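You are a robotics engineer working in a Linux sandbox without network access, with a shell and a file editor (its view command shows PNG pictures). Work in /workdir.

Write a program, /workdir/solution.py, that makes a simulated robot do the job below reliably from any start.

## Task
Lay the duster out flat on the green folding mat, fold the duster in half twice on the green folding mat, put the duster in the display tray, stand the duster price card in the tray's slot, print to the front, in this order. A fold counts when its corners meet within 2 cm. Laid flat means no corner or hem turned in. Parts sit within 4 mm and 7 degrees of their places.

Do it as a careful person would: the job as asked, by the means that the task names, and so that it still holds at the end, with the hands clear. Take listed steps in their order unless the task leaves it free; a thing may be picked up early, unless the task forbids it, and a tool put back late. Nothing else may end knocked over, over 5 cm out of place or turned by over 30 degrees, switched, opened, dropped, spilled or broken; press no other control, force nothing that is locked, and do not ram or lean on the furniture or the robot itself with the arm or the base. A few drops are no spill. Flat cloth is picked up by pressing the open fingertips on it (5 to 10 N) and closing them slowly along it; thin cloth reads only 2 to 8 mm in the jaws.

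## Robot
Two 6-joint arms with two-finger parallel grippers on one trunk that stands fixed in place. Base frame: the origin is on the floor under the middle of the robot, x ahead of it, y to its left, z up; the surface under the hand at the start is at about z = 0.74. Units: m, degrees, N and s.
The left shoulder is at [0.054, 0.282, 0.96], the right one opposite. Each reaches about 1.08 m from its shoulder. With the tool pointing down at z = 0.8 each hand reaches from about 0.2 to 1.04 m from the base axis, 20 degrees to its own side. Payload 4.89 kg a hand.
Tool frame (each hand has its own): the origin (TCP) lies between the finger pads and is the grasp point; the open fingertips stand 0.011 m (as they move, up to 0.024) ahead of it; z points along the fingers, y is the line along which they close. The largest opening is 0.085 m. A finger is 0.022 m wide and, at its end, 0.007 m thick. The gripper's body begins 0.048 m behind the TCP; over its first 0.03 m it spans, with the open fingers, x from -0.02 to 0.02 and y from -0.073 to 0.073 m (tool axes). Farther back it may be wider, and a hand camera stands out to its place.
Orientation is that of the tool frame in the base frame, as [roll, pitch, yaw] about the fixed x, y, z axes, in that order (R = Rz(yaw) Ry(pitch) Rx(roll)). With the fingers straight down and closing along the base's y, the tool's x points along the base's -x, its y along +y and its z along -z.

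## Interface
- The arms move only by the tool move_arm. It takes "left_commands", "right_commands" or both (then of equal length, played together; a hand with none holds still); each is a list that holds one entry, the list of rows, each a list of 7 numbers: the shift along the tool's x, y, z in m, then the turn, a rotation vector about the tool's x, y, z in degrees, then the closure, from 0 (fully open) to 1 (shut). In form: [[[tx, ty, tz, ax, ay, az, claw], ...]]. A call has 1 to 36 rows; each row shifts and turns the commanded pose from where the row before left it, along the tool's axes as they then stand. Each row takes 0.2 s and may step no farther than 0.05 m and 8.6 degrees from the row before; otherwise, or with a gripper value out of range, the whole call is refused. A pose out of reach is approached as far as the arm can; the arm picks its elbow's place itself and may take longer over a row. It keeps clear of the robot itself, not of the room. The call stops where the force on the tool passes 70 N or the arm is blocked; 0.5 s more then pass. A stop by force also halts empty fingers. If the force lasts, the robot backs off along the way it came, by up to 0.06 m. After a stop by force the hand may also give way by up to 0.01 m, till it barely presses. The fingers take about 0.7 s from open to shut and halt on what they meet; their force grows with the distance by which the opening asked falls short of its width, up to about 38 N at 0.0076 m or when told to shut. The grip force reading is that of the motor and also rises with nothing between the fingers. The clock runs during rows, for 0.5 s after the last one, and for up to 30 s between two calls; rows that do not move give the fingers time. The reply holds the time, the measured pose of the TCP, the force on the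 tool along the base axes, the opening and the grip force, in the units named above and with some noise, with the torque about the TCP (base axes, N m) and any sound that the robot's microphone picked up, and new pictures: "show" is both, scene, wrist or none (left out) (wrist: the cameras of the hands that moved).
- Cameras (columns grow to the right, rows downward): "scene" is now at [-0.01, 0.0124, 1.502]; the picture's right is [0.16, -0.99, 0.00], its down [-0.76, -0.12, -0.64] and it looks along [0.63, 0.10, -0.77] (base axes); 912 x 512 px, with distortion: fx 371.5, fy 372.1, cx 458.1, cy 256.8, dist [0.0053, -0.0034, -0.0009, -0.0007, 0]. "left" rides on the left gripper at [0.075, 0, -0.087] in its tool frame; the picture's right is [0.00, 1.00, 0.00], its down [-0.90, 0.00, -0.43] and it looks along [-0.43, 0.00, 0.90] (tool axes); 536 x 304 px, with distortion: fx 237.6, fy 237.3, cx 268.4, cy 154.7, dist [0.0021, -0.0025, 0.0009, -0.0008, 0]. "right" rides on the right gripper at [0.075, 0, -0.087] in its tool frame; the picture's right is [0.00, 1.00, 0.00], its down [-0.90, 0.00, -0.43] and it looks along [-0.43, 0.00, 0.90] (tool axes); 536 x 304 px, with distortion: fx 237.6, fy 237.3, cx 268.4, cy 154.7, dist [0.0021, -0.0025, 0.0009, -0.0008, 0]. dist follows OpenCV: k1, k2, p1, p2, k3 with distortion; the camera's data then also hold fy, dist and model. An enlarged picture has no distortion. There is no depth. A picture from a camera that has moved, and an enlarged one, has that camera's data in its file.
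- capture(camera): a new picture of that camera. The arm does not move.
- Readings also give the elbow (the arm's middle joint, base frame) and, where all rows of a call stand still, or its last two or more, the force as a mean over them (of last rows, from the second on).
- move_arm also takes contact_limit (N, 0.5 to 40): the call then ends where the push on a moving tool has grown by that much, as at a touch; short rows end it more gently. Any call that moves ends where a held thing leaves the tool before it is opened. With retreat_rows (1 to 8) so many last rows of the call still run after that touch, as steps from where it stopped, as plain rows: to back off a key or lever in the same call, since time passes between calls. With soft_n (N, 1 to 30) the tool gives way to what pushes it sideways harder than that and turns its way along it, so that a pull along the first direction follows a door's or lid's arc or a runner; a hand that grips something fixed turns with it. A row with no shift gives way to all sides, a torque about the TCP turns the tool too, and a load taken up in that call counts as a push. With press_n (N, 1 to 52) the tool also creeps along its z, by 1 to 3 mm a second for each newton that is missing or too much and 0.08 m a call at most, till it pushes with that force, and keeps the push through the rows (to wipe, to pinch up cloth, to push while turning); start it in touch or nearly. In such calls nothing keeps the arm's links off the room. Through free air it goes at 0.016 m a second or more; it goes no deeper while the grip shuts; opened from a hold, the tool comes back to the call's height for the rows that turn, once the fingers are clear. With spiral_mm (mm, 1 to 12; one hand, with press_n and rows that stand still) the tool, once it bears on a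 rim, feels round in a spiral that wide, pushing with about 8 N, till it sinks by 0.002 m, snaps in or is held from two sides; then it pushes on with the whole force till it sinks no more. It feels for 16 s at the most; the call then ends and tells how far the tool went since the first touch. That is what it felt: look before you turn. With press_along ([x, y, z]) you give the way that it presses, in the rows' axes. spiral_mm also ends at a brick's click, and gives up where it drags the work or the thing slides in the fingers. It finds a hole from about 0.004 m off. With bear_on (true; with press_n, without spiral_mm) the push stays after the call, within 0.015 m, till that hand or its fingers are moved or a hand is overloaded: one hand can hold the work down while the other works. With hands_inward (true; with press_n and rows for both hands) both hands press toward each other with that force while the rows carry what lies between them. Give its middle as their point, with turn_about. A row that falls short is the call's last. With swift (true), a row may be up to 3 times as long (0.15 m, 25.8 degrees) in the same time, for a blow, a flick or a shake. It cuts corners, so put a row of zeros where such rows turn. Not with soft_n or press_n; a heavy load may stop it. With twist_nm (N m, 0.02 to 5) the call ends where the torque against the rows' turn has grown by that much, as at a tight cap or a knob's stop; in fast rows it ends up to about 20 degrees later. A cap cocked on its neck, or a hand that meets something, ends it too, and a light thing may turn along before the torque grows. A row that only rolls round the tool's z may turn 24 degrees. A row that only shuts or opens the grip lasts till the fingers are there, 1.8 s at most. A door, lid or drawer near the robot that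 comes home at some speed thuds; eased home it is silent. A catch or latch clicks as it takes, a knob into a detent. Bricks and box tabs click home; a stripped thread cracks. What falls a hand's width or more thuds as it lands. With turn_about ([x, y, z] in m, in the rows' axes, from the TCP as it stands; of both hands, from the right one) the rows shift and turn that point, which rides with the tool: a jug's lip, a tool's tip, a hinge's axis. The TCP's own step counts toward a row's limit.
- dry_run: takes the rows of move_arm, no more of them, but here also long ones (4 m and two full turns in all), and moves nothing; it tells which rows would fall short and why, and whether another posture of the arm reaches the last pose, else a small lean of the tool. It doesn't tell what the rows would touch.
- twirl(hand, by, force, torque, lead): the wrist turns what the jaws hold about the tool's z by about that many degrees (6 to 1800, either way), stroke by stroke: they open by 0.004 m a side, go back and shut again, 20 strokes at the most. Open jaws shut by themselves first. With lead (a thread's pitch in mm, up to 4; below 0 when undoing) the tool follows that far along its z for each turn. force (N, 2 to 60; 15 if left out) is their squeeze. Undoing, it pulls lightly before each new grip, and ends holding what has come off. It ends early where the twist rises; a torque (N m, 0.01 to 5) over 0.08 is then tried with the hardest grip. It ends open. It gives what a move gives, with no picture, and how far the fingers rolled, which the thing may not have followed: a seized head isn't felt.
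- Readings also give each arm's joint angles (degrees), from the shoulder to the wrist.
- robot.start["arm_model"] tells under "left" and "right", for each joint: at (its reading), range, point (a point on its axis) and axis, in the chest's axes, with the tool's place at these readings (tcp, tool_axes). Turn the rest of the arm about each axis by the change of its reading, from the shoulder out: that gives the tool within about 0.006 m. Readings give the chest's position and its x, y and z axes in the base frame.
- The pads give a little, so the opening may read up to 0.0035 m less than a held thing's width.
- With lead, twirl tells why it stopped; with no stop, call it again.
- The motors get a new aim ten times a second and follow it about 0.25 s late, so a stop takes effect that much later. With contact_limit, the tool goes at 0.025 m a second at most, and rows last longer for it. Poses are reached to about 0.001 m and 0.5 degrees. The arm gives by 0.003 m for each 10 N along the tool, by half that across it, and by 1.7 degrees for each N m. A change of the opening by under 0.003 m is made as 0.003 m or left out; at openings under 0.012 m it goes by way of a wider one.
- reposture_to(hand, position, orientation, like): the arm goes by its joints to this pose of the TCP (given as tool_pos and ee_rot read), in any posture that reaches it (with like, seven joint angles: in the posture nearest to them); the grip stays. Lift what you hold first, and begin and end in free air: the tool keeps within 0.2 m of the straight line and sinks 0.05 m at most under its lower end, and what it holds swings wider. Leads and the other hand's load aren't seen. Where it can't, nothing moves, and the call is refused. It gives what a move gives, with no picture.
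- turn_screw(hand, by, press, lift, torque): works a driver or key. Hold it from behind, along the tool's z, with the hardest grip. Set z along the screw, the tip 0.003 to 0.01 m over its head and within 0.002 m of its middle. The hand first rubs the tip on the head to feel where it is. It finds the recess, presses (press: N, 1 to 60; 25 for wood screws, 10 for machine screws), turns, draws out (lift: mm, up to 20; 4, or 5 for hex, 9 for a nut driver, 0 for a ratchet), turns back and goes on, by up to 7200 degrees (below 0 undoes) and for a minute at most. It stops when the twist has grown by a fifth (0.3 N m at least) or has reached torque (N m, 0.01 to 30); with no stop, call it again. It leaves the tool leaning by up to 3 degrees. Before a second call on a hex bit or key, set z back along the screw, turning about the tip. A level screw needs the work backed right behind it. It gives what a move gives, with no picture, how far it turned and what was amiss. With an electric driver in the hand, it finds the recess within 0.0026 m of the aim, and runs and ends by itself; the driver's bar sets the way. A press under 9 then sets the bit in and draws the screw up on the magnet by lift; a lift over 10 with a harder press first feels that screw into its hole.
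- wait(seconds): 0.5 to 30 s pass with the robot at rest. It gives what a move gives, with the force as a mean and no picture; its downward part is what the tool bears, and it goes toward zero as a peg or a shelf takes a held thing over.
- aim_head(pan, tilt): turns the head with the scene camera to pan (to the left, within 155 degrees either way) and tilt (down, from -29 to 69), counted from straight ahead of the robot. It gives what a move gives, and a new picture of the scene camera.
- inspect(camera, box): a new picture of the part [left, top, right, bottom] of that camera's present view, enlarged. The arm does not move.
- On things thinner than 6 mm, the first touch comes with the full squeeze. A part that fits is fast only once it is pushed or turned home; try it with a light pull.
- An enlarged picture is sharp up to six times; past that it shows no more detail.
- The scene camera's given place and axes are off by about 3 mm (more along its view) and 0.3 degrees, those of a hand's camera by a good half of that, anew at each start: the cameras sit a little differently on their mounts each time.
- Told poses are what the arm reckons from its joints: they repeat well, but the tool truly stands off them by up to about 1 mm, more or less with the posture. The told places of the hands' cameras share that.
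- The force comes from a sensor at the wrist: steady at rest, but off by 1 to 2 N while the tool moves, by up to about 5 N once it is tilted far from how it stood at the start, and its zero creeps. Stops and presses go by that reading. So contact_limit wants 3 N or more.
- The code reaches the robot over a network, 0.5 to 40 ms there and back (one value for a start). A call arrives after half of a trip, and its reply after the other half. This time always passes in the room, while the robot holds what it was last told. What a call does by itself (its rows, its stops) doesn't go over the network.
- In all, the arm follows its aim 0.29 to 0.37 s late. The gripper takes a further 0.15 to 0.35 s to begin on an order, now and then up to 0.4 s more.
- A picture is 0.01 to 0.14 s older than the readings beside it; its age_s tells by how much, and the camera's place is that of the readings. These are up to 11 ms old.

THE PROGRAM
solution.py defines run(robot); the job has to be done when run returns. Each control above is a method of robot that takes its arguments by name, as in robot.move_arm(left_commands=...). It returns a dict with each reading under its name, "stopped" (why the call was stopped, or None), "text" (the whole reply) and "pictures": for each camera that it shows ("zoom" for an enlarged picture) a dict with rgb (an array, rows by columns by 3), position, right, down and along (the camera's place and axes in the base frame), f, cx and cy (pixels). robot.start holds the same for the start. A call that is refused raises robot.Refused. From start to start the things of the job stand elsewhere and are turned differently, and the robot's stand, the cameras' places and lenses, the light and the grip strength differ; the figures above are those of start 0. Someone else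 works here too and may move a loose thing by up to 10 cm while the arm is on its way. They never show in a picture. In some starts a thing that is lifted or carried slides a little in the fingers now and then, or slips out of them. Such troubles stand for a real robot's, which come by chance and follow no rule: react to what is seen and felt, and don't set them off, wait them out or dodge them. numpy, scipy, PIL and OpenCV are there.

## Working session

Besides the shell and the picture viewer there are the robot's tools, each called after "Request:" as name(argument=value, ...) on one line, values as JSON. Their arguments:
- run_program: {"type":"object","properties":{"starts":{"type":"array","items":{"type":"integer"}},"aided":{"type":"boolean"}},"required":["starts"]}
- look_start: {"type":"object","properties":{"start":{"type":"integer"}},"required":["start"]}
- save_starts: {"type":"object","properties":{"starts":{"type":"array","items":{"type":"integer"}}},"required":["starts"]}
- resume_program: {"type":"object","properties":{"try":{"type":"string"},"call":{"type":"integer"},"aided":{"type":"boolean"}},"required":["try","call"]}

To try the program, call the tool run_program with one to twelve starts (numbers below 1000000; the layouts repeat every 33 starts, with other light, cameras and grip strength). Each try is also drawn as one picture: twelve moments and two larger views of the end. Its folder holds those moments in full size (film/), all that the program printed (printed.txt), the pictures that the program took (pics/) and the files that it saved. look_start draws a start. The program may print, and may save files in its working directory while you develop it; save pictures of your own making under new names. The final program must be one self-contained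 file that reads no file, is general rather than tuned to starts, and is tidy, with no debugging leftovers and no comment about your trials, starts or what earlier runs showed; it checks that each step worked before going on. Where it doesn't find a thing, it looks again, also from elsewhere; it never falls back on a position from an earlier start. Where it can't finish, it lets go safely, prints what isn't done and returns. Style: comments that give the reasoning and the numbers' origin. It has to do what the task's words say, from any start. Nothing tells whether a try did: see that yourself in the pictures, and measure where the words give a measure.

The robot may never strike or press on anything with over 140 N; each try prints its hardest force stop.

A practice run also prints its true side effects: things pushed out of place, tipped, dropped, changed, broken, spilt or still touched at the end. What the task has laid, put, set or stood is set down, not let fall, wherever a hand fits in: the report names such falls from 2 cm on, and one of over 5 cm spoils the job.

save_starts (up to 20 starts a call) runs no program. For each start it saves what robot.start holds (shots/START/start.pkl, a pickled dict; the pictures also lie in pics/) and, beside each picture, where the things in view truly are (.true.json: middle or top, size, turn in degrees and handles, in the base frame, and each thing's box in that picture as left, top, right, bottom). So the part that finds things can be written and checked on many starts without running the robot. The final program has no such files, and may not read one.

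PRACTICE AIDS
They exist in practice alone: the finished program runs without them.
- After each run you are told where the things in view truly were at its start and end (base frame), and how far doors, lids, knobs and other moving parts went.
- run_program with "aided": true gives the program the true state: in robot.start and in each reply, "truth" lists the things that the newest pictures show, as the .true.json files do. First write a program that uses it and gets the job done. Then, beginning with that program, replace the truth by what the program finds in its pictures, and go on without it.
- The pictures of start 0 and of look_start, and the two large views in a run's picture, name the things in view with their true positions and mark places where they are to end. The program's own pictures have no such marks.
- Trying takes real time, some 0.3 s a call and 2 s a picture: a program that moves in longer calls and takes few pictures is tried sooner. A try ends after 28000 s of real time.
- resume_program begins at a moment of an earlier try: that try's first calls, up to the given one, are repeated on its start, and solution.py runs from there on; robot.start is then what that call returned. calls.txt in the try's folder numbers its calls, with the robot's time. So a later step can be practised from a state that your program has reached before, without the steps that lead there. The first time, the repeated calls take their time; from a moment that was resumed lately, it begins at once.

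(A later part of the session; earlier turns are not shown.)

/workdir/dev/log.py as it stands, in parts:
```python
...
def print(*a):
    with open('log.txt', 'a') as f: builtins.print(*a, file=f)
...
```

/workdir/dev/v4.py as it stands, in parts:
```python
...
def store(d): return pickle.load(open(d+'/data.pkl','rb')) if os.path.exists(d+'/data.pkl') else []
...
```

Request:
run_program(starts=[0,2,3,4,7,9,21,22,1,29,30,31], aided=true)

```text
start 0: the program ran to its end; ended at 318 s after 187 calls; force stops 0; side effects: none; picture: runs/063_start0/film.png
truly, at the start (base frame, m): duster middle [0.859, 0.192, 0.759], its own corners [[0.842, 0.275, 0.743], [0.771, 0.186, 0.743], [0.803, 0.039, 0.743], [0.993, 0.248, 0.743]], 41% lying open; green folding mat top [0.776, 0.206, 0.742], turned -135.0 degrees; tray top [0.497, 0.005, 0.744], turned -135.0 degrees; duster price card middle [0.64, -0.088, 0.782], turned -139.0 degrees; card stand middle [0.641, -0.089, 0.752], turned -139.0 degrees; display tray middle [0.502, 0.001, 0.765], turned -135.0 degrees
truly, at the end (base frame, m): duster middle [0.49, 0.011, 0.748], its own corners [[0.596, 0.009, 0.746], [0.596, 0.006, 0.75], [0.598, 0.009, 0.755], [0.588, 0.019, 0.745]], 26% lying open; green folding mat top [0.776, 0.206, 0.742], turned -135.0 degrees; tray top [0.497, 0.005, 0.744], turned -135.0 degrees; duster price card middle [0.58, -0.077, 0.808], turned -135.0 degrees; display tray middle [0.502, 0.001, 0.765], turned -135.0 degrees; card stand middle [0.641, -0.089, 0.752], turned -139.0 degrees

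start 2: the program ran to its end; ended at 451 s after 265 calls; force stops 0; side effects: none; picture: runs/063_start2/film.png
truly, at the start (base frame, m): duster middle [0.822, 0.109, 0.759], its own corners [[0.817, 0.201, 0.743], [0.739, 0.115, 0.743], [0.775, -0.041, 0.743], [0.933, 0.146, 0.743]], 40% lying open; green folding mat top [0.741, 0.171, 0.742], turned -135.0 degrees; tray top [0.462, -0.03, 0.744], turned -135.0 degrees; duster price card middle [0.655, -0.168, 0.782], turned -154.0 degrees; card stand middle [0.656, -0.169, 0.752], turned -154.0 degrees; display tray middle [0.466, -0.035, 0.765], turned -135.0 degrees; travel bottle middle [0.858, 0.457, 0.793], turned -163.0 degrees; price ticket middle [0.946, 0.412, 0.808], turned -135.0 degrees; travel bottle middle [0.9, 0.521, 0.793], turned -150.0 degrees
truly, at the end (base frame, m): duster middle [0.458, -0.02, 0.749], its own corners [[0.565, -0.021, 0.751], [0.558, -0.022, 0.747], [0.562, -0.022, 0.75], [0.538, -0.023, 0.751]], 26% lying open; green folding mat top [0.741, 0.171, 0.742], turned -135.0 degrees; tray top [0.462, -0.03, 0.744], turned -135.0 degrees; duster price card middle [0.543, -0.113, 0.808], turned -135.0 degrees; display tray middle [0.466, -0.035, 0.765], turned -135.0 degrees

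start 3: the program ran to its end; ended at 319 s after 196 calls; force stops 0; side effects: none; picture: runs/063_start3/film.png
truly, at the start (base frame, m): duster middle [0.828, 0.201, 0.758], its own corners [[0.81, 0.28, 0.743], [0.762, 0.182, 0.743], [0.777, 0.057, 0.743], [0.955, 0.217, 0.743]], 39% lying open; green folding mat top [0.741, 0.242, 0.742], turned -135.0 degrees; tray top [0.462, 0.04, 0.744], turned -135.0 degrees; duster price card middle [0.711, -0.144, 0.782], turned -156.0 degrees; card stand middle [0.711, -0.145, 0.752], turned -156.0 degrees; travel bottle middle [0.858, 0.528, 0.793], turned -163.0 degrees; travel bottle middle [0.9, 0.592, 0.793], turned -150.0 degrees; price ticket middle [0.946, 0.483, 0.808], turned -135.0 degrees; display tray middle [0.466, 0.036, 0.765], turned -135.0 degrees; travel bottle middle [0.964, 0.634, 0.793], turned -95.0 degrees; price ticket middle [1.007, 0.543, 0.808], turned -135.0 degrees
truly, at the end (base frame, m): duster middle [0.454, 0.05, 0.748], its own corners [[0.56, 0.05, 0.747], [0.561, 0.046, 0.75], [0.56, 0.048, 0.755], [0.554, 0.05, 0.745]], 27% lying open; green folding mat top [0.741, 0.242, 0.742], turned -135.0 degrees; tray top [0.462, 0.04, 0.744], turned -135.0 degrees; duster price card middle [0.544, -0.041, 0.808], turned -135.0 degrees; display tray middle [0.466, 0.036, 0.765], turned -135.0 degrees

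start 4: the program ran to its end; ended at 340 s after 228 calls; force stops 0; side effects: none; picture: runs/063_start4/film.png
truly, at the start (base frame, m): duster middle [0.746, 0.137, 0.761], its own corners [[0.751, 0.217, 0.744], [0.653, 0.128, 0.759], [0.66, 0.037, 0.743], [0.793, 0.139, 0.772]], 36% lying open; green folding mat top [0.741, 0.171, 0.742], turned -135.0 degrees; tray top [0.462, -0.03, 0.744], turned -135.0 degrees; duster price card middle [0.693, -0.192, 0.782], turned -100.0 degrees; display tray middle [0.466, -0.035, 0.765], turned -135.0 degrees; travel bottle middle [0.858, 0.457, 0.793], turned -163.0 degrees; card stand middle [0.694, -0.192, 0.752], turned -100.0 degrees; travel bottle middle [0.9, 0.521, 0.793], turned -150.0 degrees; price ticket middle [0.946, 0.412, 0.808], turned -135.0 degrees
truly, at the end (base frame, m): duster middle [0.455, -0.025, 0.748], its own corners [[0.56, -0.022, 0.747], [0.562, -0.029, 0.75], [0.561, -0.026, 0.754], [0.553, -0.03, 0.745]], 27% lying open; green folding mat top [0.741, 0.171, 0.742], turned -135.0 degrees; tray top [0.462, -0.03, 0.744], turned -135.0 degrees; duster price card middle [0.543, -0.113, 0.808], turned -135.0 degrees; display tray middle [0.466, -0.035, 0.765], turned -135.0 degrees

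start 7: the program ran to its end; ended at 306 s after 186 calls; force stops 0; side effects: none; picture: runs/063_start7/film.png
truly, at the start (base frame, m): duster middle [0.889, 0.183, 0.762], its own corners [[0.894, 0.261, 0.743], [0.796, 0.173, 0.747], [0.814, 0.096, 0.743], [1.024, 0.197, 0.743]], 36% lying open; green folding mat top [0.776, 0.206, 0.742], turned -135.0 degrees; tray top [0.497, 0.005, 0.744], turned -135.0 degrees; duster price card middle [0.801, -0.122, 0.782], turned -144.0 degrees; display tray middle [0.502, 0.001, 0.765], turned -135.0 degrees; card stand middle [0.801, -0.122, 0.752], turned -144.0 degrees; travel bottle middle [0.893, 0.493, 0.793], turned -163.0 degrees
truly, at the end (base frame, m): duster middle [0.487, 0.012, 0.748], its own corners [[0.592, 0.01, 0.746], [0.596, 0.008, 0.748], [0.594, 0.014, 0.755], [0.585, 0.015, 0.745]], 27% lying open; green folding mat top [0.776, 0.206, 0.742], turned -135.0 degrees; tray top [0.497, 0.005, 0.744], turned -135.0 degrees; duster price card middle [0.801, -0.122, 0.782], turned -144.0 degrees

start 9: the program ran to its end; ended at 321 s after 201 calls; force stops 0; side effects: none; picture: runs/063_start9/film.png
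truly, at the start (base frame, m): duster middle [0.786, 0.053, 0.762], its own corners [[0.772, 0.133, 0.743], [0.695, 0.051, 0.743], [0.746, -0.084, 0.743], [0.783, 0.116, 0.786]], 31% lying open; green folding mat top [0.741, 0.171, 0.742], turned -135.0 degrees; tray top [0.462, -0.03, 0.744], turned -135.0 degrees; duster price card middle [0.704, -0.18, 0.782], turned -134.0 degrees; card stand middle [0.705, -0.181, 0.752], turned -134.0 degrees; display tray middle [0.466, -0.035, 0.765], turned -135.0 degrees; travel bottle middle [0.858, 0.457, 0.793], turned -163.0 degrees; price ticket middle [0.946, 0.412, 0.808], turned -135.0 degrees
truly, at the end (base frame, m): duster middle [0.452, -0.025, 0.748], its own corners [[0.557, -0.027, 0.747], [0.56, -0.027, 0.751], [0.559, -0.025, 0.753], [0.552, -0.024, 0.745]], 27% lying open; green folding mat top [0.741, 0.171, 0.742], turned -135.0 degrees; tray top [0.462, -0.03, 0.744], turned -135.0 degrees; duster price card middle [0.543, -0.112, 0.808], turned -135.0 degrees; display tray middle [0.466, -0.035, 0.765], turned -135.0 degrees

start 21: the program ran to its end; ended at 405 s after 233 calls; force stops 0; side effects: none; picture: runs/063_start21/film.png
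truly, at the start (base frame, m): duster middle [0.776, 0.111, 0.758], its own corners [[0.771, 0.201, 0.743], [0.69, 0.124, 0.743], [0.672, -0.011, 0.741], [0.883, 0.097, 0.767]], 34% lying open; green folding mat top [0.776, 0.206, 0.742], turned -135.0 degrees; tray top [0.497, 0.005, 0.744], turned -135.0 degrees; duster price card middle [0.808, -0.112, 0.782], turned -166.0 degrees; travel bottle middle [0.893, 0.493, 0.793], turned -163.0 degrees; price ticket middle [0.981, 0.447, 0.808], turned -135.0 degrees; travel bottle middle [0.936, 0.556, 0.793], turned -150.0 degrees; price ticket middle [1.042, 0.508, 0.808], turned -135.0 degrees; travel bottle middle [0.999, 0.599, 0.793], turned -95.0 degrees
truly, at the end (base frame, m): duster middle [0.487, 0.016, 0.748], its own corners [[0.58, 0.026, 0.745], [0.59, 0.019, 0.745], [0.599, 0.011, 0.745], [0.591, 0.011, 0.748]], 27% lying open; green folding mat top [0.776, 0.206, 0.742], turned -135.0 degrees; tray top [0.497, 0.005, 0.744], turned -135.0 degrees; duster price card middle [0.579, -0.076, 0.808], turned -135.0 degrees; display tray middle [0.501, 0.0, 0.765], turned -135.0 degrees

start 22: the program ran to its end; ended at 322 s after 196 calls; force stops 0; side effects: none; picture: runs/063_start22/film.png
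truly, at the start (base frame, m): duster middle [0.774, 0.198, 0.76], its own corners [[0.764, 0.285, 0.743], [0.678, 0.181, 0.755], [0.702, 0.074, 0.743], [0.891, 0.237, 0.743]], 38% lying open; green folding mat top [0.741, 0.242, 0.742], turned -135.0 degrees; tray top [0.462, 0.04, 0.744], turned -135.0 degrees; duster price card middle [0.571, -0.114, 0.782], turned -114.0 degrees; card stand middle [0.572, -0.114, 0.752], turned -114.0 degrees; display tray middle [0.466, 0.036, 0.765], turned -135.0 degrees; travel bottle middle [0.858, 0.528, 0.793], turned -163.0 degrees; travel bottle middle [0.9, 0.592, 0.793], turned -150.0 degrees; price ticket middle [0.946, 0.483, 0.808], turned -135.0 degrees
truly, at the end (base frame, m): duster middle [0.455, 0.051, 0.748], its own corners [[0.56, 0.052, 0.747], [0.563, 0.049, 0.749], [0.562, 0.051, 0.755], [0.557, 0.054, 0.745]], 27% lying open; green folding mat top [0.741, 0.242, 0.742], turned -135.0 degrees; tray top [0.462, 0.04, 0.744], turned -135.0 degrees; duster price card middle [0.544, -0.042, 0.808], turned -135.0 degrees; display tray middle [0.466, 0.036, 0.765], turned -135.0 degrees; card stand middle [0.572, -0.114, 0.752], turned -114.0 degrees

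start 1: the program ran to its end; ended at 319 s after 192 calls; force stops 0; side effects: none; picture: runs/063_start1/film.png
truly, at the start (base frame, m): duster middle [0.764, 0.121, 0.76], its own corners [[0.751, 0.203, 0.743], [0.676, 0.111, 0.743], [0.725, -0.034, 0.743], [0.89, 0.171, 0.743]], 40% lying open; green folding mat top [0.741, 0.171, 0.742], turned -135.0 degrees; tray top [0.462, -0.03, 0.744], turned -135.0 degrees; duster price card middle [0.617, -0.2, 0.782], turned -162.0 degrees; card stand middle [0.618, -0.201, 0.752], turned -162.0 degrees; travel bottle middle [0.858, 0.457, 0.793], turned -163.0 degrees; display tray middle [0.466, -0.035, 0.765], turned -135.0 degrees; price ticket middle [0.946, 0.412, 0.808], turned -135.0 degrees; travel bottle middle [0.9, 0.521, 0.793], turned -150.0 degrees
truly, at the end (base frame, m): duster middle [0.457, -0.023, 0.748], its own corners [[0.562, -0.018, 0.747], [0.564, -0.026, 0.75], [0.565, -0.025, 0.755], [0.556, -0.019, 0.745]], 26% lying open; green folding mat top [0.741, 0.171, 0.742], turned -135.0 degrees; tray top [0.462, -0.03, 0.744], turned -135.0 degrees; duster price card middle [0.544, -0.112, 0.808], turned -135.0 degrees; display tray middle [0.466, -0.035, 0.765], turned -135.0 degrees

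start 29: the program ran to its end; ended at 556 s after 281 calls; force stops 0; side effects: none; picture: runs/063_start29/film.png
truly, at the start (base frame, m): duster middle [0.777, 0.102, 0.761], its own corners [[0.753, 0.193, 0.743], [0.712, 0.078, 0.754], [0.738, -0.035, 0.743], [0.876, 0.162, 0.743]], 34% lying open; green folding mat top [0.741, 0.171, 0.742], turned -135.0 degrees; tray top [0.462, -0.03, 0.744], turned -135.0 degrees; duster price card middle [0.746, -0.186, 0.782], turned -117.0 degrees; travel bottle middle [0.858, 0.457, 0.793], turned -163.0 degrees; card stand middle [0.747, -0.187, 0.752], turned -117.0 degrees; price ticket middle [0.946, 0.412, 0.808], turned -135.0 degrees; travel bottle middle [0.9, 0.521, 0.793], turned -150.0 degrees; display tray middle [0.466, -0.035, 0.765], turned -135.0 degrees; price ticket middle [1.007, 0.473, 0.808], turned -135.0 degrees; travel bottle middle [0.964, 0.564, 0.793], turned -95.0 degrees
truly, at the end (base frame, m): duster middle [0.665, 0.239, 0.738], its own corners [[0.504, 0.217, 0.694], [0.675, 0.044, 0.752], [0.866, 0.233, 0.754], [0.699, 0.409, 0.688]], 74% lying open; green folding mat top [0.741, 0.171, 0.742], turned -135.0 degrees; tray top [0.462, -0.03, 0.744], turned -135.0 degrees; duster price card middle [0.746, -0.186, 0.782], turned -117.0 degrees; travel bottle middle [0.858, 0.457, 0.793], turned -163.0 degrees; travel bottle middle [0.9, 0.521, 0.793], turned -150.0 degrees; price ticket middle [0.946, 0.412, 0.808], turned -135.0 degrees; display tray middle [0.466, -0.035, 0.765], turned -135.0 degrees

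start 30: the program ran to its end; ended at 328 s after 203 calls; force stops 0; side effects: none; picture: runs/063_start30/film.png
truly, at the start (base frame, m): duster middle [0.783, 0.081, 0.76], its own corners [[0.767, 0.168, 0.743], [0.692, 0.089, 0.743], [0.765, -0.044, 0.743], [0.815, 0.116, 0.774]], 36% lying open; green folding mat top [0.776, 0.136, 0.742], turned -135.0 degrees; tray top [0.497, -0.066, 0.744], turned -135.0 degrees; duster price card middle [0.641, -0.152, 0.782], turned -136.0 degrees; card stand middle [0.642, -0.153, 0.752], turned -136.0 degrees; display tray middle [0.502, -0.07, 0.765], turned -135.0 degrees
truly, at the end (base frame, m): duster middle [0.49, -0.057, 0.748], its own corners [[0.595, -0.057, 0.747], [0.597, -0.06, 0.748], [0.597, -0.057, 0.749], [0.588, -0.056, 0.745]], 27% lying open; green folding mat top [0.776, 0.136, 0.742], turned -135.0 degrees; tray top [0.497, -0.066, 0.744], turned -135.0 degrees; duster price card middle [0.579, -0.148, 0.808], turned -135.0 degrees; display tray middle [0.502, -0.07, 0.765], turned -135.0 degrees; card stand middle [0.641, -0.152, 0.752], turned -136.0 degrees

start 31: the program ran to its end; ended at 518 s after 279 calls; force stops 0; side effects: none; picture: runs/063_start31/film.png
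truly, at the start (base frame, m): duster middle [0.86, 0.166, 0.761], its own corners [[0.848, 0.268, 0.745], [0.767, 0.133, 0.743], [0.778, 0.098, 0.762], [0.985, 0.194, 0.743]], 32% lying open; green folding mat top [0.776, 0.206, 0.742], turned -135.0 degrees; tray top [0.497, 0.005, 0.744], turned -135.0 degrees; duster price card middle [0.764, -0.145, 0.782], turned -104.0 degrees; display tray middle [0.502, 0.001, 0.765], turned -135.0 degrees; card stand middle [0.765, -0.145, 0.752], turned -104.0 degrees
truly, at the end (base frame, m): duster middle [0.777, 0.193, 0.747], its own corners [[0.765, 0.066, 0.758], [0.641, 0.277, 0.745], [0.803, 0.388, 0.751], [0.913, 0.161, 0.759]], 63% lying open; green folding mat top [0.776, 0.206, 0.742], turned -135.0 degrees; tray top [0.497, 0.005, 0.744], turned -135.0 degrees; duster price card middle [0.764, -0.145, 0.782], turned -104.0 degrees; price ticket middle [0.981, 0.447, 0.808], turned -135.0 degrees; card stand middle [0.765, -0.145, 0.752], turned -104.0 degrees; travel bottle middle [0.893, 0.493, 0.793], turned -163.0 degrees; display tray middle [0.502, 0.001, 0.765], turned -135.0 degrees; price ticket middle [1.042, 0.508, 0.808], turned -135.0 degrees; travel bottle middle [0.999, 0.599, 0.793], turned -95.0 degrees; price ticket middle [1.103, 0.569, 0.809], turned -135.0 degrees
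```

```bash
cd /workdir; python3 dev/sm.py 63; python3 dev/g1.py 63
```

```text
0: 0:N/0.38 UP 1:N/0.88 OFF0 2:N/0.8 PULL 3:0/0.99 STEP0 4:1/0.5[3,14] PAT 5:1/0.51[3,10] STEP1 6:1/0.5[8,8] 7:2/0.25<17> g3 PAT 8:2/0.25<14> g4 STEP2 9:none<18> TRAY:2/0.25<18> g3 PAT 10:none<17> TRAY:2/0.25<17> g4 tap [ -0.131  0.397 -17.335] THE DUSTER LIE END t 318.0 real 1153

1: 0:N/0.38 UP 1:N/0.9 OFF0 2:N/0.81 PULL 3:0/1.0 STEP0 4:1/0.5[2,7] PAT 5:1/0.5[2,6] STEP1 6:1/0.5[7,8] 7:2/0.26<13> g4 PAT 8:2/0.25<13> g3 STEP2 9:N/0.05<13> TRAY:2/0.26<13> g3 PAT 10:N/0.05<14> TRAY:2/0.25<14> g3 tap [-0.011 0.106 1.097] spiral [ -0.223  0.884 -16.803] THE DUSTER LIE END t 319.4 real 1173

2: 0:N/0.37 UP 1:N/0.84 OFF0 2:N/0.78 PULL 3:N/1.0 OFF1 4:N/0.82 PULL 5:N/1.0 OFF1 6:N/0.82 PULL 7:0/1.0 STEP0 8:1/0.51[13,24] PAT 9:1/0.51[15,30] STEP1 10:1/0.49[12,25] 11:1/0.49[14,24] 12:2/0.26<30> g11 PAT 13:2/0.26<28> g9 STEP2 14:N/0.04<26> TRAY:2/0.25<26> g6 PAT 15:N/0.05<27> TRAY:2/0.25<27> g5 !card stand or tray is not where it was se! tap [ 0.564 -0.399 -17.083] THE DUSTER LIE END t 451.1 real 1580

3: 0:N/0.37 UP 1:N/0.89 OFF0 2:N/0.81 PULL 3:0/1.0 STEP0 4:1/0.5[5,6] PAT 5:1/0.5[2,7] STEP1 6:1/0.5[6,7] 7:2/0.26<13> g9 PAT 8:2/0.26<12> g7 STEP2 9:N/0.04<12> TRAY:2/0.25<12> g4 PAT 10:N/0.04<12> TRAY:2/0.25<12> g4 tap [-0.71  0.454 1.05 ] spiral [ -0.639 -2.304 -17.15 ] THE DUSTER LIE END t 318.8 real 1162

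4: 0:N/0.33 UP 1:N/0.72 OFF0 2:N/0.72 PULL 3:0/0.98 STEP0 4:1/0.5[4,8] PAT 5:1/0.5[4,7] STEP1 6:1/0.5[5,9] 7:2/0.25<21> g15 PAT 8:2/0.25<19> g14 STEP2again 9:2/0.25<11> g4 PAT 10:2/0.25<10> g4 STEP2 11:N/0.04<12> TRAY:2/0.25<12> g2 PAT 12:N/0.04<13> TRAY:2/0.25<13> g3 tap [ -0.388  0.149 -19.45 ] THE DUSTER LIE END t 339.7 real 1378

7: 0:N/0.33 UP 1:N/0.83 OFF0 2:N/0.83 PULL 3:0/0.98 STEP0 4:1/0.49[2,15] PAT 5:1/0.49[5,10] STEP1 6:1/0.49[5,16] 7:2/0.25<20> g8 PAT 8:2/0.25<14> g5 STEP2 9:none<16> TRAY:2/0.25<16> g6 PAT 10:N/0.04<13> TRAY:2/0.26<13> g5 !the card stand is not in view! !the card stand is not in view! !the card stand is not in view! !the card stand is not in view! !the card stand is not in view! !the card stand is not in view! NOT DONE: THE  END t 306.4 real 1213

9: 0:N/0.31[48,112] UP 1:N/0.8 OFF0 2:N/0.82 PULL 3:0/1.01 STEP0 4:1/0.51[2,6] PAT 5:1/0.51[4,4] STEP1 6:1/0.51[5,6] 7:2/0.26<9> g3 PAT 8:2/0.26<9> g3 STEP2 9:none<10> TRAY:2/0.25<10> g3 PAT 10:none<11> TRAY:2/0.25<11> g3 tap [ 0.306  0.561 -16.85 ] THE DUSTER LIE END t 321.1 real 1205

21: 0:N/0.34 UP 1:N/0.71 OFF0 2:N/0.76 PULL 3:N/0.94 OFF1 4:N/0.82 PULL 5:0/1.01 STEP0 6:1/0.51[3,6] PAT 7:1/0.51[3,4] STEP1 8:1/0.51[2,8] 9:2/0.25<20> g14 PAT 10:2/0.25<21> g13 STEP2 11:N/0.07<24> TRAY:2/0.26<24> g10 PAT 12:N/0.08<25> TRAY:2/0.26<25> g7 !the card is not in the fingers! tap [-0.22 -0.007 0.45 ] spiral [ 0.345  0.7  -17.55 ] THE DUSTER LIE END t 404.6 real 1453

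22: 0:N/0.39 UP 1:N/0.9 OFF0 2:N/0.85 PULL 3:0/1.0 STEP0 4:1/0.5[4,14] PAT 5:1/0.5[5,10] STEP1 6:1/0.5[5,10] 7:2/0.25<15> g5 PAT 8:2/0.25<12> g4 STEP2 9:N/0.04<14> TRAY:2/0.25<14> g3 PAT 10:N/0.04<12> TRAY:2/0.26<12> g3 tap [ -0.429  0.02 -17.633] THE DUSTER LIE END t 322.4 real 1111

29: 0:N/0.32 UP 1:N/0.77 OFF0 2:N/0.74 PULL 3:N/0.98 OFF1 4:N/0.82 PULL 5:0/1.0 STEP0 6:1/0.5[4,11] PAT 7:1/0.51[2,9] STEP1 8:1/0.5[5,9] !the right hand did not get both layers! 9:N/0.41[7,9] SHAKE 10:N/0.29[37,69] UP 11:N/0.47 UP 12:N/0.6 UP 13:N/0.58 UP 14:N/0.79 OFF0 NOT DONE: THE  END t 556.3 real 2023

30: 0:N/0.35 UP 1:N/0.72 OFF0 2:N/0.82 PULL 3:0/1.0 STEP0 4:1/0.51[4,6] PAT 5:1/0.51[4,6] STEP1 6:1/0.51[2,11] 7:2/0.26<12> g6 PAT 8:2/0.26<12> g5 STEP2 9:N/0.04<9> TRAY:2/0.26<9> g2 PAT 10:N/0.05<10> TRAY:2/0.26<10> g3 !the card is not in the fingers! tap [ -0.256  0.133 -17.1 ] THE DUSTER LIE END t 328.0 real 1133

31: 0:N/0.31[41,156] UP 1:N/0.76 OFF0 2:N/0.76 PULL 3:N/0.93 OFF1 4:N/0.81 PULL 5:N/0.99 OFF1 6:N/0.81 PULL 7:0/1.0 STEP0 8:1/0.51[4,14] PAT 9:1/0.51[5,16] STEP1 10:1/0.49[2,12] 11:1/0.49[3,12] !the right hand did not get both layers! 12:N/0.42[5,10] SHAKE 13:N/0.26 UP 14:N/0.43 UP 15:N/0.57 UP NOT DONE: THE  END t 517.9 real 2000

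s/063_start0
  hang[5.6, 5.3] u[ 0 -5  1  4] z[ 0 -3 -2  4]
  mat  16 u[-2 -2  2  3] v[-4  1  3  1] z[ 1  3  6 16]
  mat  13 u[-1 -1  2  1] v[-5  1  3  1] z[ 1  3  6 13]
  hang[5.9, 5.6] u[ 0 -1  3 -2] z[ 4 -4 -4  5]
  tray 18 u[-1  0  2 -1] v[-10   2   5   3] z[ 3  4  8 15]
  tray 17 u[-1  0  2 -1] v[-10   2   4   4] z[ 3  4  8 13]
s/063_start1
  hang[6.7, 5.3] u[ 1 -5  1  4] z[ 3 -3 -3  2]
  mat  12 u[-2 -2  2  2] v[-7  2  4  1] z[ 1  3  6 11]
  mat  12 u[-1 -2  2  1] v[-7  2  4  1] z[ 1  3  6 10]
  hang[4.1, 4.1] u[ 0 -4  1  3] z[ 2 -2 -4  3]
  tray 12 u[ 1 -4  2  1] v[-5 -1  4  2] z[ 3  5  8 13]
  tray 14 u[ 2 -3  1  0] v[-6 -2  5  4] z[ 3  5  8 13]
s/063_start2
  hang[4.4, 3.3] u[-7 -5 15 -3] z[ -1 -10  13  -3]
  mat  29 u[-10  -5  18  -4] v[ -1   8 -11   4] z[1 5 7 7]
  mat  27 u[-9 -4 17 -5] v[ -2   7 -10   5] z[1 5 7 7]
  hang[4.0, 4.0] u[-2 -5 13 -6] z[-5 -8 13  0]
  tray 26 u[-2 -4 13 -7] v[  2   4 -12   5] z[ 6  8  9 10]
  tray 27 u[-2 -4 13 -7] v[  2   4 -12   6] z[5 8 9 9]
s/063_start3
  hang[4.3, 3.5] u[  6 -10  -2   6] z[ 1 -2 -3  4]
  mat  13 u[ 0 -4 -1  5] v[-4  1  4 -1] z[ 1  3  6 12]
  mat  11 u[ 1 -4 -1  4] v[-5  1  4  1] z[ 1  3  5 11]
  hang[4.7, 4.3] u[ 4 -4  1 -1] z[ 1 -4 -3  7]
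  tray 12 u[ 2 -3  1  0] v[-5  0  3  1] z[ 3  5  8 14]
  tray 11 u[ 2 -2  0 -1] v[-4  0  3  1] z[ 3  5  8 13]
s/063_start4
  hang[4.0, 3.2] u[  0 -11   0  12] z[ 1  2 -3  0]
  mat  21 u[-2 -8 -2 11] v[-4 -3  4  3] z[ 1  4  6 11]
  mat  19 u[-1 -7 -2 10] v[-5 -3  4  4] z[ 1  4  6 10]
  hang[4.7, 5.3] u[ 5 -2  0 -2] z[ 2 -4 -3  5]
  mat  10 u[-1 -1  1  1] v[-5  3  4 -1] z[ 1  3  5 11]
  mat  10 u[ 0  0  1 -1] v[-6  3  3  0] z[1 4 5 9]
  hang[4.5, 4.0] u[ 5 -5 -2  2] z[-1 -1 -2  4]
  tray 12 u[ 5 -5  0  0] v[-1 -2  3  0] z[ 3  5  8 14]
  tray 12 u[ 7 -4 -1 -2] v[-2 -3  4  1] z[ 3  5  8 12]
s/063_start7
  hang[3.7, 3.2] u[  4 -10  -1   7] z[-1 -1 -5  8]
  mat  20 u[-1 -3 -1  5] v[-2  0  7 -5] z[ 1  3  3 19]
  mat  13 u[ 0 -3  0  2] v[-3 -1  6 -2] z[ 1  3  3 14]
  hang[3.9, 3.9] u[ 0 -1 -1  1] z[ 4 -6 -7 10]
  tray 15 u[ 2  1  0 -2] v[-7  2  5 -1] z[ 3  4  6 17]
  tray 13 u[ 2  1  0 -3] v[-7  1  6  0] z[ 3  4  6 13]
s/063_start9
  hang[4.3, 5.6] u[ 6 -5 -1  0] z[ 0 -1 -2  2]
  mat   9 u[ 0 -1  0  1] v[-4  2  3 -2] z[ 1  3  5 10]
  mat   8 u[ 1 -1  1  0] v[-4  2  3 -1] z[1 3 5 9]
  hang[4.9, 5.2] u[ 0 -2  1  1] z[ 4 -3 -4  2]
  tray 10 u[ 2  0 -1 -1] v[-4  1  3  1] z[ 3  5  9 12]
  tray 10 u[ 2  1 -1 -2] v[-5  1  3  1] z[ 3  5  9 11]
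/063_start21
  hang[3.4, 2.7] u[  4   4 -11   3] z[ 2  3 -2 -3]
  mat  20 u[-4 -3 -3 10] v[-8 -6  8  6] z[1 2 1 5]
  mat  20 u[-4 -2 -2  9] v[-8 -7  7  7] z[1 2 1 6]
  hang[3.4, 4.2] u[ 3 -2 -4  3] z[ 1 -2 -6  7]
  tray 24 u[ 0 -2 -2  4] v[-13  -1  11   4] z[3 3 3 6]
  tray 24 u[ 0 -1 -2  4] v[-14  -1  11   5] z[3 3 3 6]
/063_start22
  hang[6.8, 5.2] u[ 1 -4 -4  8] z[ 0 -2 -3  5]
  mat  14 u[-2 -2  0  5] v[-2  0  3 -1] z[ 2  3  5 15]
  mat  12 u[-2 -1  0  2] v[-2  0  2  0] z[ 1  3  5 12]
  hang[6.4, 4.0] u[ 1 -1  1  0] z[ 2 -3 -3  5]
  tray 13 u[-1  0  0  1] v[-3 -1  3  1] z[ 3  5  7 16]
  tray 11 u[ 1  0  0 -1] v[-4 -1  4  1] z[ 3  5  7 13]
/063_start30
  hang[4.8, 4.8] u[ 2 -5 -1  5] z[ 3 -1 -3  1]
  mat  12 u[-2 -4  1  5] v[-6  0  4  2] z[1 3 4 6]
  mat  12 u[-1 -4  1  4] v[-7 -1  5  3] z[1 3 3 5]
  hang[6.0, 5.5] u[ 3 -2  1 -2] z[ 4 -3 -4  4]
  tray  8 u[ 2 -1  0 -1] v[-5  0  3  1] z[3 5 6 7]
  tray 10 u[ 3 -1  0 -2] v[-5  0  4  2] z[3 5 6 7]
```

```bash
cd /workdir; for s in 29 31; do echo == $s; awk '/STEP 1/{f=1} f{print} /Setback/{if(f)exit}' runs/063_start$s/log.txt | cut -c1-200; done; echo; for s in 0 1 3 4 7 9 21 22 30 2; do echo -n "$s: "; awk '/STEP 1/{f=1} f&&/squeeze|bare|offset/{printf "%s |", $0} /STEP 2|PAT/{if(f)exit}' runs/063_start$s/log.txt; echo; done; cat dev/v9.py; cat dev/v4.py
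```

```text
== 29
STEP 1 
  bare 0.002 0
  offset [-2 -1] 0.001
SURVEY 39 call 129 t 227.9 folds 1 area 0.5 at [108 -20] 0.0 sides [156 316 155 313] bows [3 1 2 4] | open 0.53 top 12 true [  9 313   5 307]
  bare 0.011 0
  offset [ 3 -2] 0.0
 stance ('left', 180, array([30., -0.]))
  offset [-1 -1] 0.001
 squeeze [0.0031]
 squeeze [0.0]
 squeeze [0.0019]
Setback: the right hand did not get both layers
== 31
STEP 1 
  bare 0.001 0.003
  offset [ 1 -3] 0.0
SURVEY 48 call 163 t 282.7 folds 1 area 0.49 at [103 -20] 1.0 sides [142 315 153 308] bows [ 8 14  2  2] | open 0.51 top 22 true [309  12 316   2]
  bare 0.004 0
  offset [ 2 -3] 0.002
SURVEY 52 call 171 t 295.9 folds 1 area 0.49 at [105 -22] 2.0 sides [133 314 153 316] bows [ 2 15  2  7] | open 0.51 top 22 true [303  12 317   3]
  bare 0.012 0
  offset [5 0] 0.001
 stance ('left', 182, array([30.,  1.]))
  offset [ 1 -3] 0.0
 squeeze [0.0029]
 squeeze [0.0]
 squeeze [0.0]
Setback: the right hand did not get both layers

0:   bare 0.0 0 |  offset [-1 -1] 0.001 |  bare 0.012 0 |  offset [2 0] 0.001 |  offset [-2 -1] 0.0 | squeeze [0.0056] | squeeze [0.0053] |
1:   bare -0.002 0 |  offset [1 0] 0.001 |  bare 0.015 0 |  offset [1 3] 0.001 |  offset [1 0] 0.001 | squeeze [0.0067] | squeeze [0.0053] |
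3:   bare -0.002 0 |  offset [-1 -1] 0.0 |  bare 0.009 0 |  offset [-3 -1] 0.002 |  offset [-1 -1] 0.0 | squeeze [0.0043] | squeeze [0.0035] |
4:   bare 0.0 0 |  offset [1 1] 0.0 |  bare 0.014 0 |  offset [2 4] 0.0 |  offset [1 1] 0.0 | squeeze [0.004] | squeeze [0.0032] |
7:   bare -0.003 0 |  offset [4 2] 0.001 |  bare 0.014 0 |  offset [5 2] 0.001 |  offset [3 2] 0.0 | squeeze [0.0039] | squeeze [0.0032] |
9:   bare -0.002 0 |  offset [ 1 -1] 0.0 |  bare 0.016 0 |  offset [2 0] 0.001 |  offset [ 1 -1] 0.0 | squeeze [0.0043] | squeeze [0.0056] |
21:   bare 0.001 0 |  offset [ 2 -1] 0.0 |  bare 0.013 0 |  offset [ 1 -1] 0.0 |  offset [ 4 -1] 0.001 | squeeze [0.0034] | squeeze [0.0027] |
22:   bare -0.002 0 |  offset [0 0] 0.001 |  bare 0.014 0 |  offset [ 0 -2] 0.0 |  offset [-1  1] 0.001 | squeeze [0.0068] | squeeze [0.0052] |
30:   bare -0.002 0 |  offset [ 1 -1] 0.0 |  bare 0.016 0 |  offset [ 1 -1] 0.001 |  offset [0 0] 0.0 | squeeze [0.0048] | squeeze [0.0048] |
2:   bare 0.002 0.005 |  offset [-2 -1] 0.0 |  bare 0.006 0 |  offset [-1 -1] 0.001 |  bare 0.016 0 |  offset [-1  2] 0.0 |  offset [-1  0] 0.001 | squeeze [0.0044] | squeeze [0.0033] |
from v4 import *
# v9 RUN starts idx/tags cols H : raw kept pictures of several starts
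n=sys.argv[1]; sel=[int(x) for x in sys.argv[2].split(',')]; H=int(sys.argv[5]); ims=[];nm=[]
for s in sel:
    S=store(f'/workdir/runs/{int(n):03d}_start{s}')
    for k in sys.argv[3].split(','):
        try: ks=[int(k)]
        except ValueError: ks=[i for i,e in enumerate(S) if e['tag']==k]
        for k in ks:
            if not -len(S)<=k<len(S): continue
            im=np.ascontiguousarray(np.clip(S[k]['pic']['rgb'][...,::-1]*1.2,0,255).astype(np.uint8)); f=min(H/im.shape[0],1.4*H/im.shape[1]); ims.append(cv2.resize(im,None,fx=f,fy=f,interpolation=cv2.INTER_AREA)); nm.append(f"{s}/{k} {S[k]['tag']}")
mont(ims,int(sys.argv[4]),'/workdir/view/v.png',nm)
from v2 import *
def store(d): return pickle.load(open(d+'/data.pkl','rb')) if os.path.exists(d+'/data.pkl') else []
def surveys(d):
    S=store(d); out=[]
    for k,e in enumerate(S):
        if e['tag']=='survey0':
            F=Fr(e['frame']); out.append(([View(e['pic'],F),View(S[k+1]['pic'],F)],S[k+1]['truth'].get('duster'),F,e['t']))
    return out
def plain(v,t,F,half=0.21,pitch=0.0016,c=ZERO):
    P=Patch(v,point(c[0],c[1],0.002),half,pitch,X,-Y); im=np.ascontiguousarray(np.clip(P.rgb[...,::-1]*1.3,0,255).astype(np.uint8))
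    px=lambda q:tuple(int(round(x)) for x in (q-P.corner)@np.linalg.pinv(P.steps))
    if t:
        for k,p in enumerate(F.local(t['own_corners'])): cv2.circle(im,px(v[0].moved(p,0.002*UP,UP)),4,(255,0,0) if p[2]<0.006 else (0,0,255),1)
    return im
if __name__=='__main__':
    n=sys.argv[1]; ks=[int(x) for x in sys.argv[2].split(',')] if sys.argv[2]!='all' else None; cols=int(sys.argv[3]); sel=[int(x) for x in sys.argv[4].split(',')] if len(sys.argv)>4 and sys.argv[4]!='all' else None
    pitch=float(sys.argv[5]) if len(sys.argv)>5 else 0.0016
    ims=[];nm=[]
    for d in runs(n):
        s=int(d.split('start')[-1])
        if sel and s not in sel: continue
        Q=surveys(d)
        for k in (ks or range(len(Q))):
            if -len(Q)<=k<len(Q): v,t,F,tt=Q[k]; ims.append(plain(v,t,F,pitch=pitch)); nm.append(f'{s}/{k} '+(str(t['lies_open']) if t else ''))
            else: ims.append(np.zeros((10,10,3),np.uint8)); nm.append('')
    mont(ims,cols,'/workdir/view/v.png',nm)
```

```bash
cd /workdir/dev; python3 v4.py 63 3,4,5,6,7,8,9,10,11,12 10 2,21,29,31 0.002; cp ../view/v.png ../view/w1.png; ls ../runs/063_start29/pics | wc -l; cat ../runs/063_start29/calls.txt | sed -n 125,150p | cut -c1-150
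```

```text
150
125 224.7 s move_arm
126 227.9 s move_arm
127 228.0 s inspect
128 228.2 s inspect
129 228.2 s inspect
130 231.3 s move_arm
131 234.6 s move_arm
132 236.1 s move_arm
133 246.6 s move_arm
134 248.0 s move_arm
135 249.3 s move_arm
136 250.7 s move_arm
137 261.8 s move_arm
138 262.6 s move_arm
139 264.7 s move_arm
140 265.9 s move_arm
141 267.2 s move_arm
142 283.0 s move_arm
143 284.0 s move_arm
144 286.1 s move_arm
145 288.1 s move_arm
146 289.4 s move_arm
147 292.7 s move_arm
148 292.7 s inspect
149 292.9 s inspect
150 293.0 s inspect
```

View /workdir/view/w1.png

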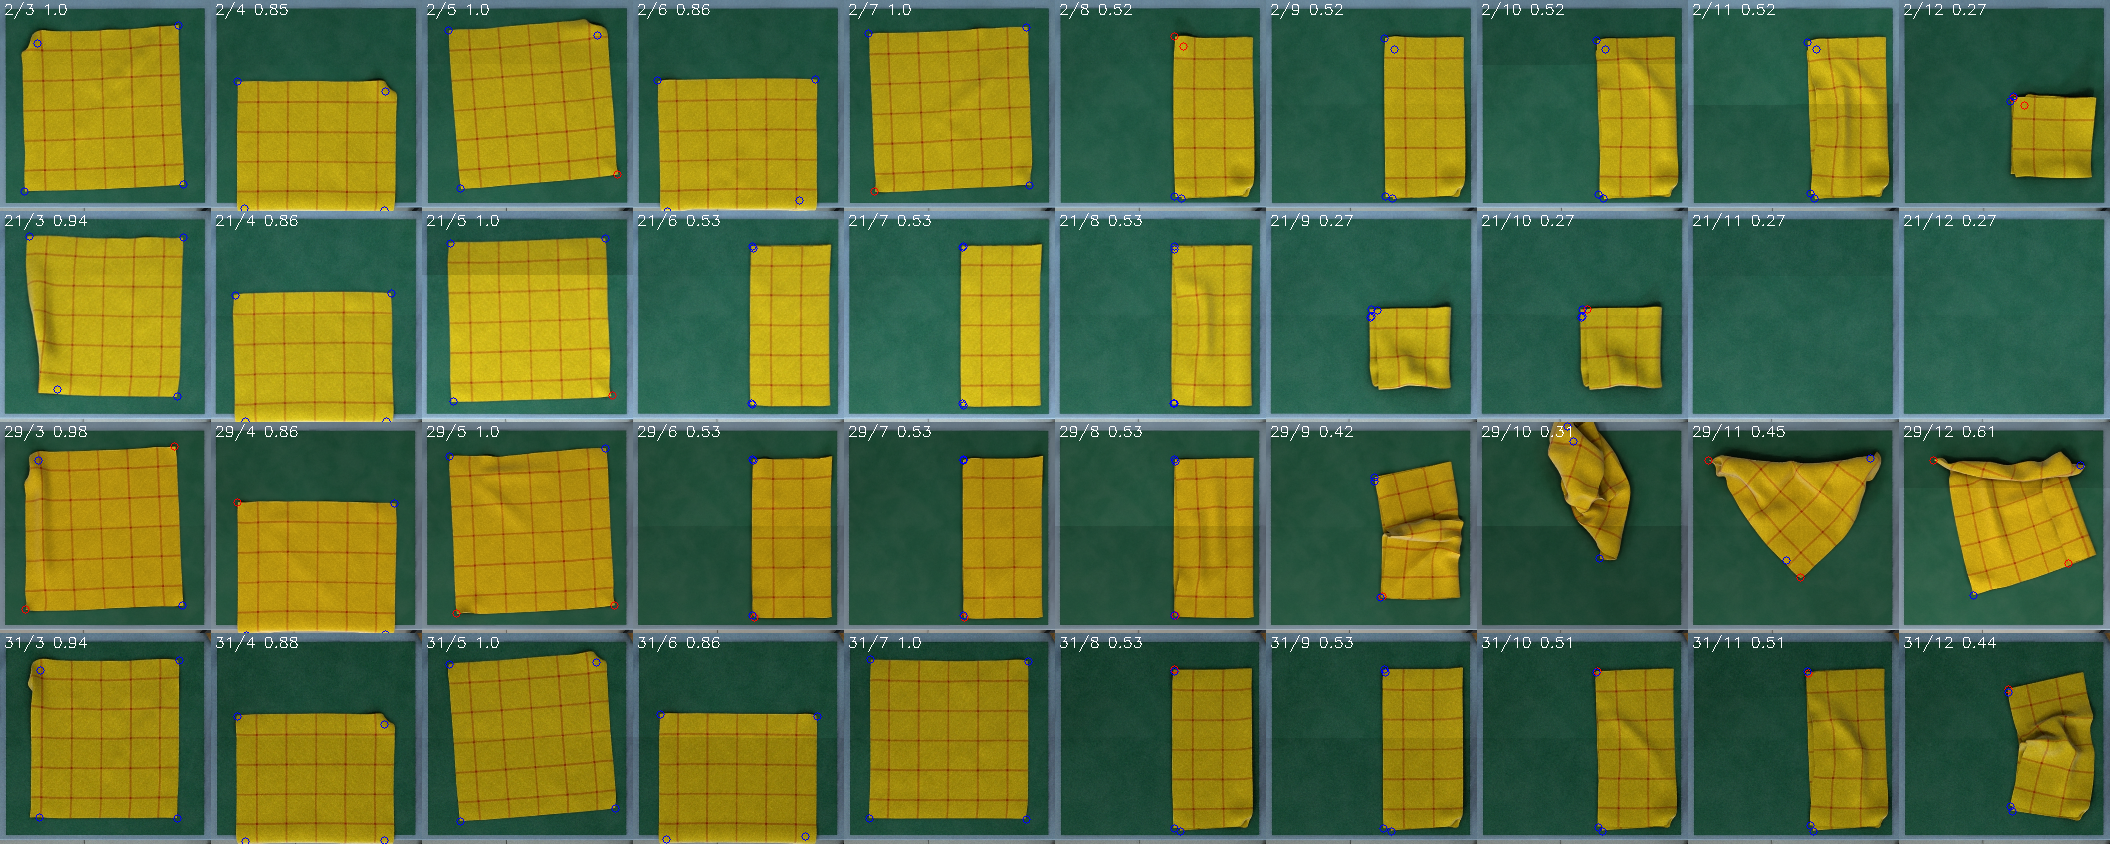

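```bash
cd /workdir; ls runs/063_start29/film runs/063_start31/film; cd dev; python3 - <<'EOF'
from v4 import *
for s in (29,31,21,0):
    S=store(f'/workdir/runs/063_start{s}')
    print(s,[(i,e['tag'],e['t']) for i,e in enumerate(S) if e['tag'] in('taken','hang2') or (not e['tag'] and i>18)][:14])
EOF
```

```text
runs/063_start29/film:
00_0s.png
01_28s.png
02_50s.png
03_75s.png
04_100s.png
05_136s.png
06_180s.png
07_228s.png
08_298s.png
09_362s.png
10_448s.png
11_556s.png

runs/063_start31/film:
00_0s.png
01_31s.png
02_56s.png
03_77s.png
04_103s.png
05_134s.png
06_172s.png
07_222s.png
08_278s.png
09_334s.png
10_426s.png
11_518s.png
29 [(19, '', 103.0), (27, '', 156.3), (28, '', 156.3), (35, '', 218.9), (39, '', 231.3), (40, '', 234.6), (44, '', 298.4), (48, '', 327.6), (49, '', 327.6), (53, '', 380.6), (54, '', 380.6), (58, '', 421.6), (59, '', 421.6), (63, '', 461.1)]
31 [(19, '', 112.0), (27, '', 162.1), (28, '', 162.1), (36, '', 213.9), (37, '', 213.9), (44, '', 273.4), (48, '', 286.8), (52, '', 299.3), (53, '', 302.8), (57, '', 356.5), (61, '', 393.2), (62, '', 393.2), (66, '', 442.0), (67, '', 442.0)]
21 [(19, '', 110.1), (27, '', 163.6), (28, '', 163.6), (35, '', 228.8), (39, '', 241.9), (40, '', 245.3), (41, 'taken', 273.3), (42, 'hang2', 281.6), (49, '', 309.6), (50, '', 309.6), (51, '', 323.1), (60, '', 351.5), (61, '', 360.1), (62, '', 369.3)]
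0 [(19, '', 110.2), (26, '', 171.7), (30, '', 184.6), (31, '', 188.0), (32, 'taken', 214.7), (33, 'hang2', 221.7), (40, '', 249.5), (41, '', 249.5), (42, '', 262.1), (51, '', 289.2), (52, '', 297.4), (53, '', 306.0), (54, '', 307.5), (55, '', 315.0)]
```

```bash
cd /workdir/dev; python3 v9.py 63 21,0,4,7,2,9 taken,hang2 4 380; cp ../view/v.png ../view/w1.png
```

```text
(no output)
```

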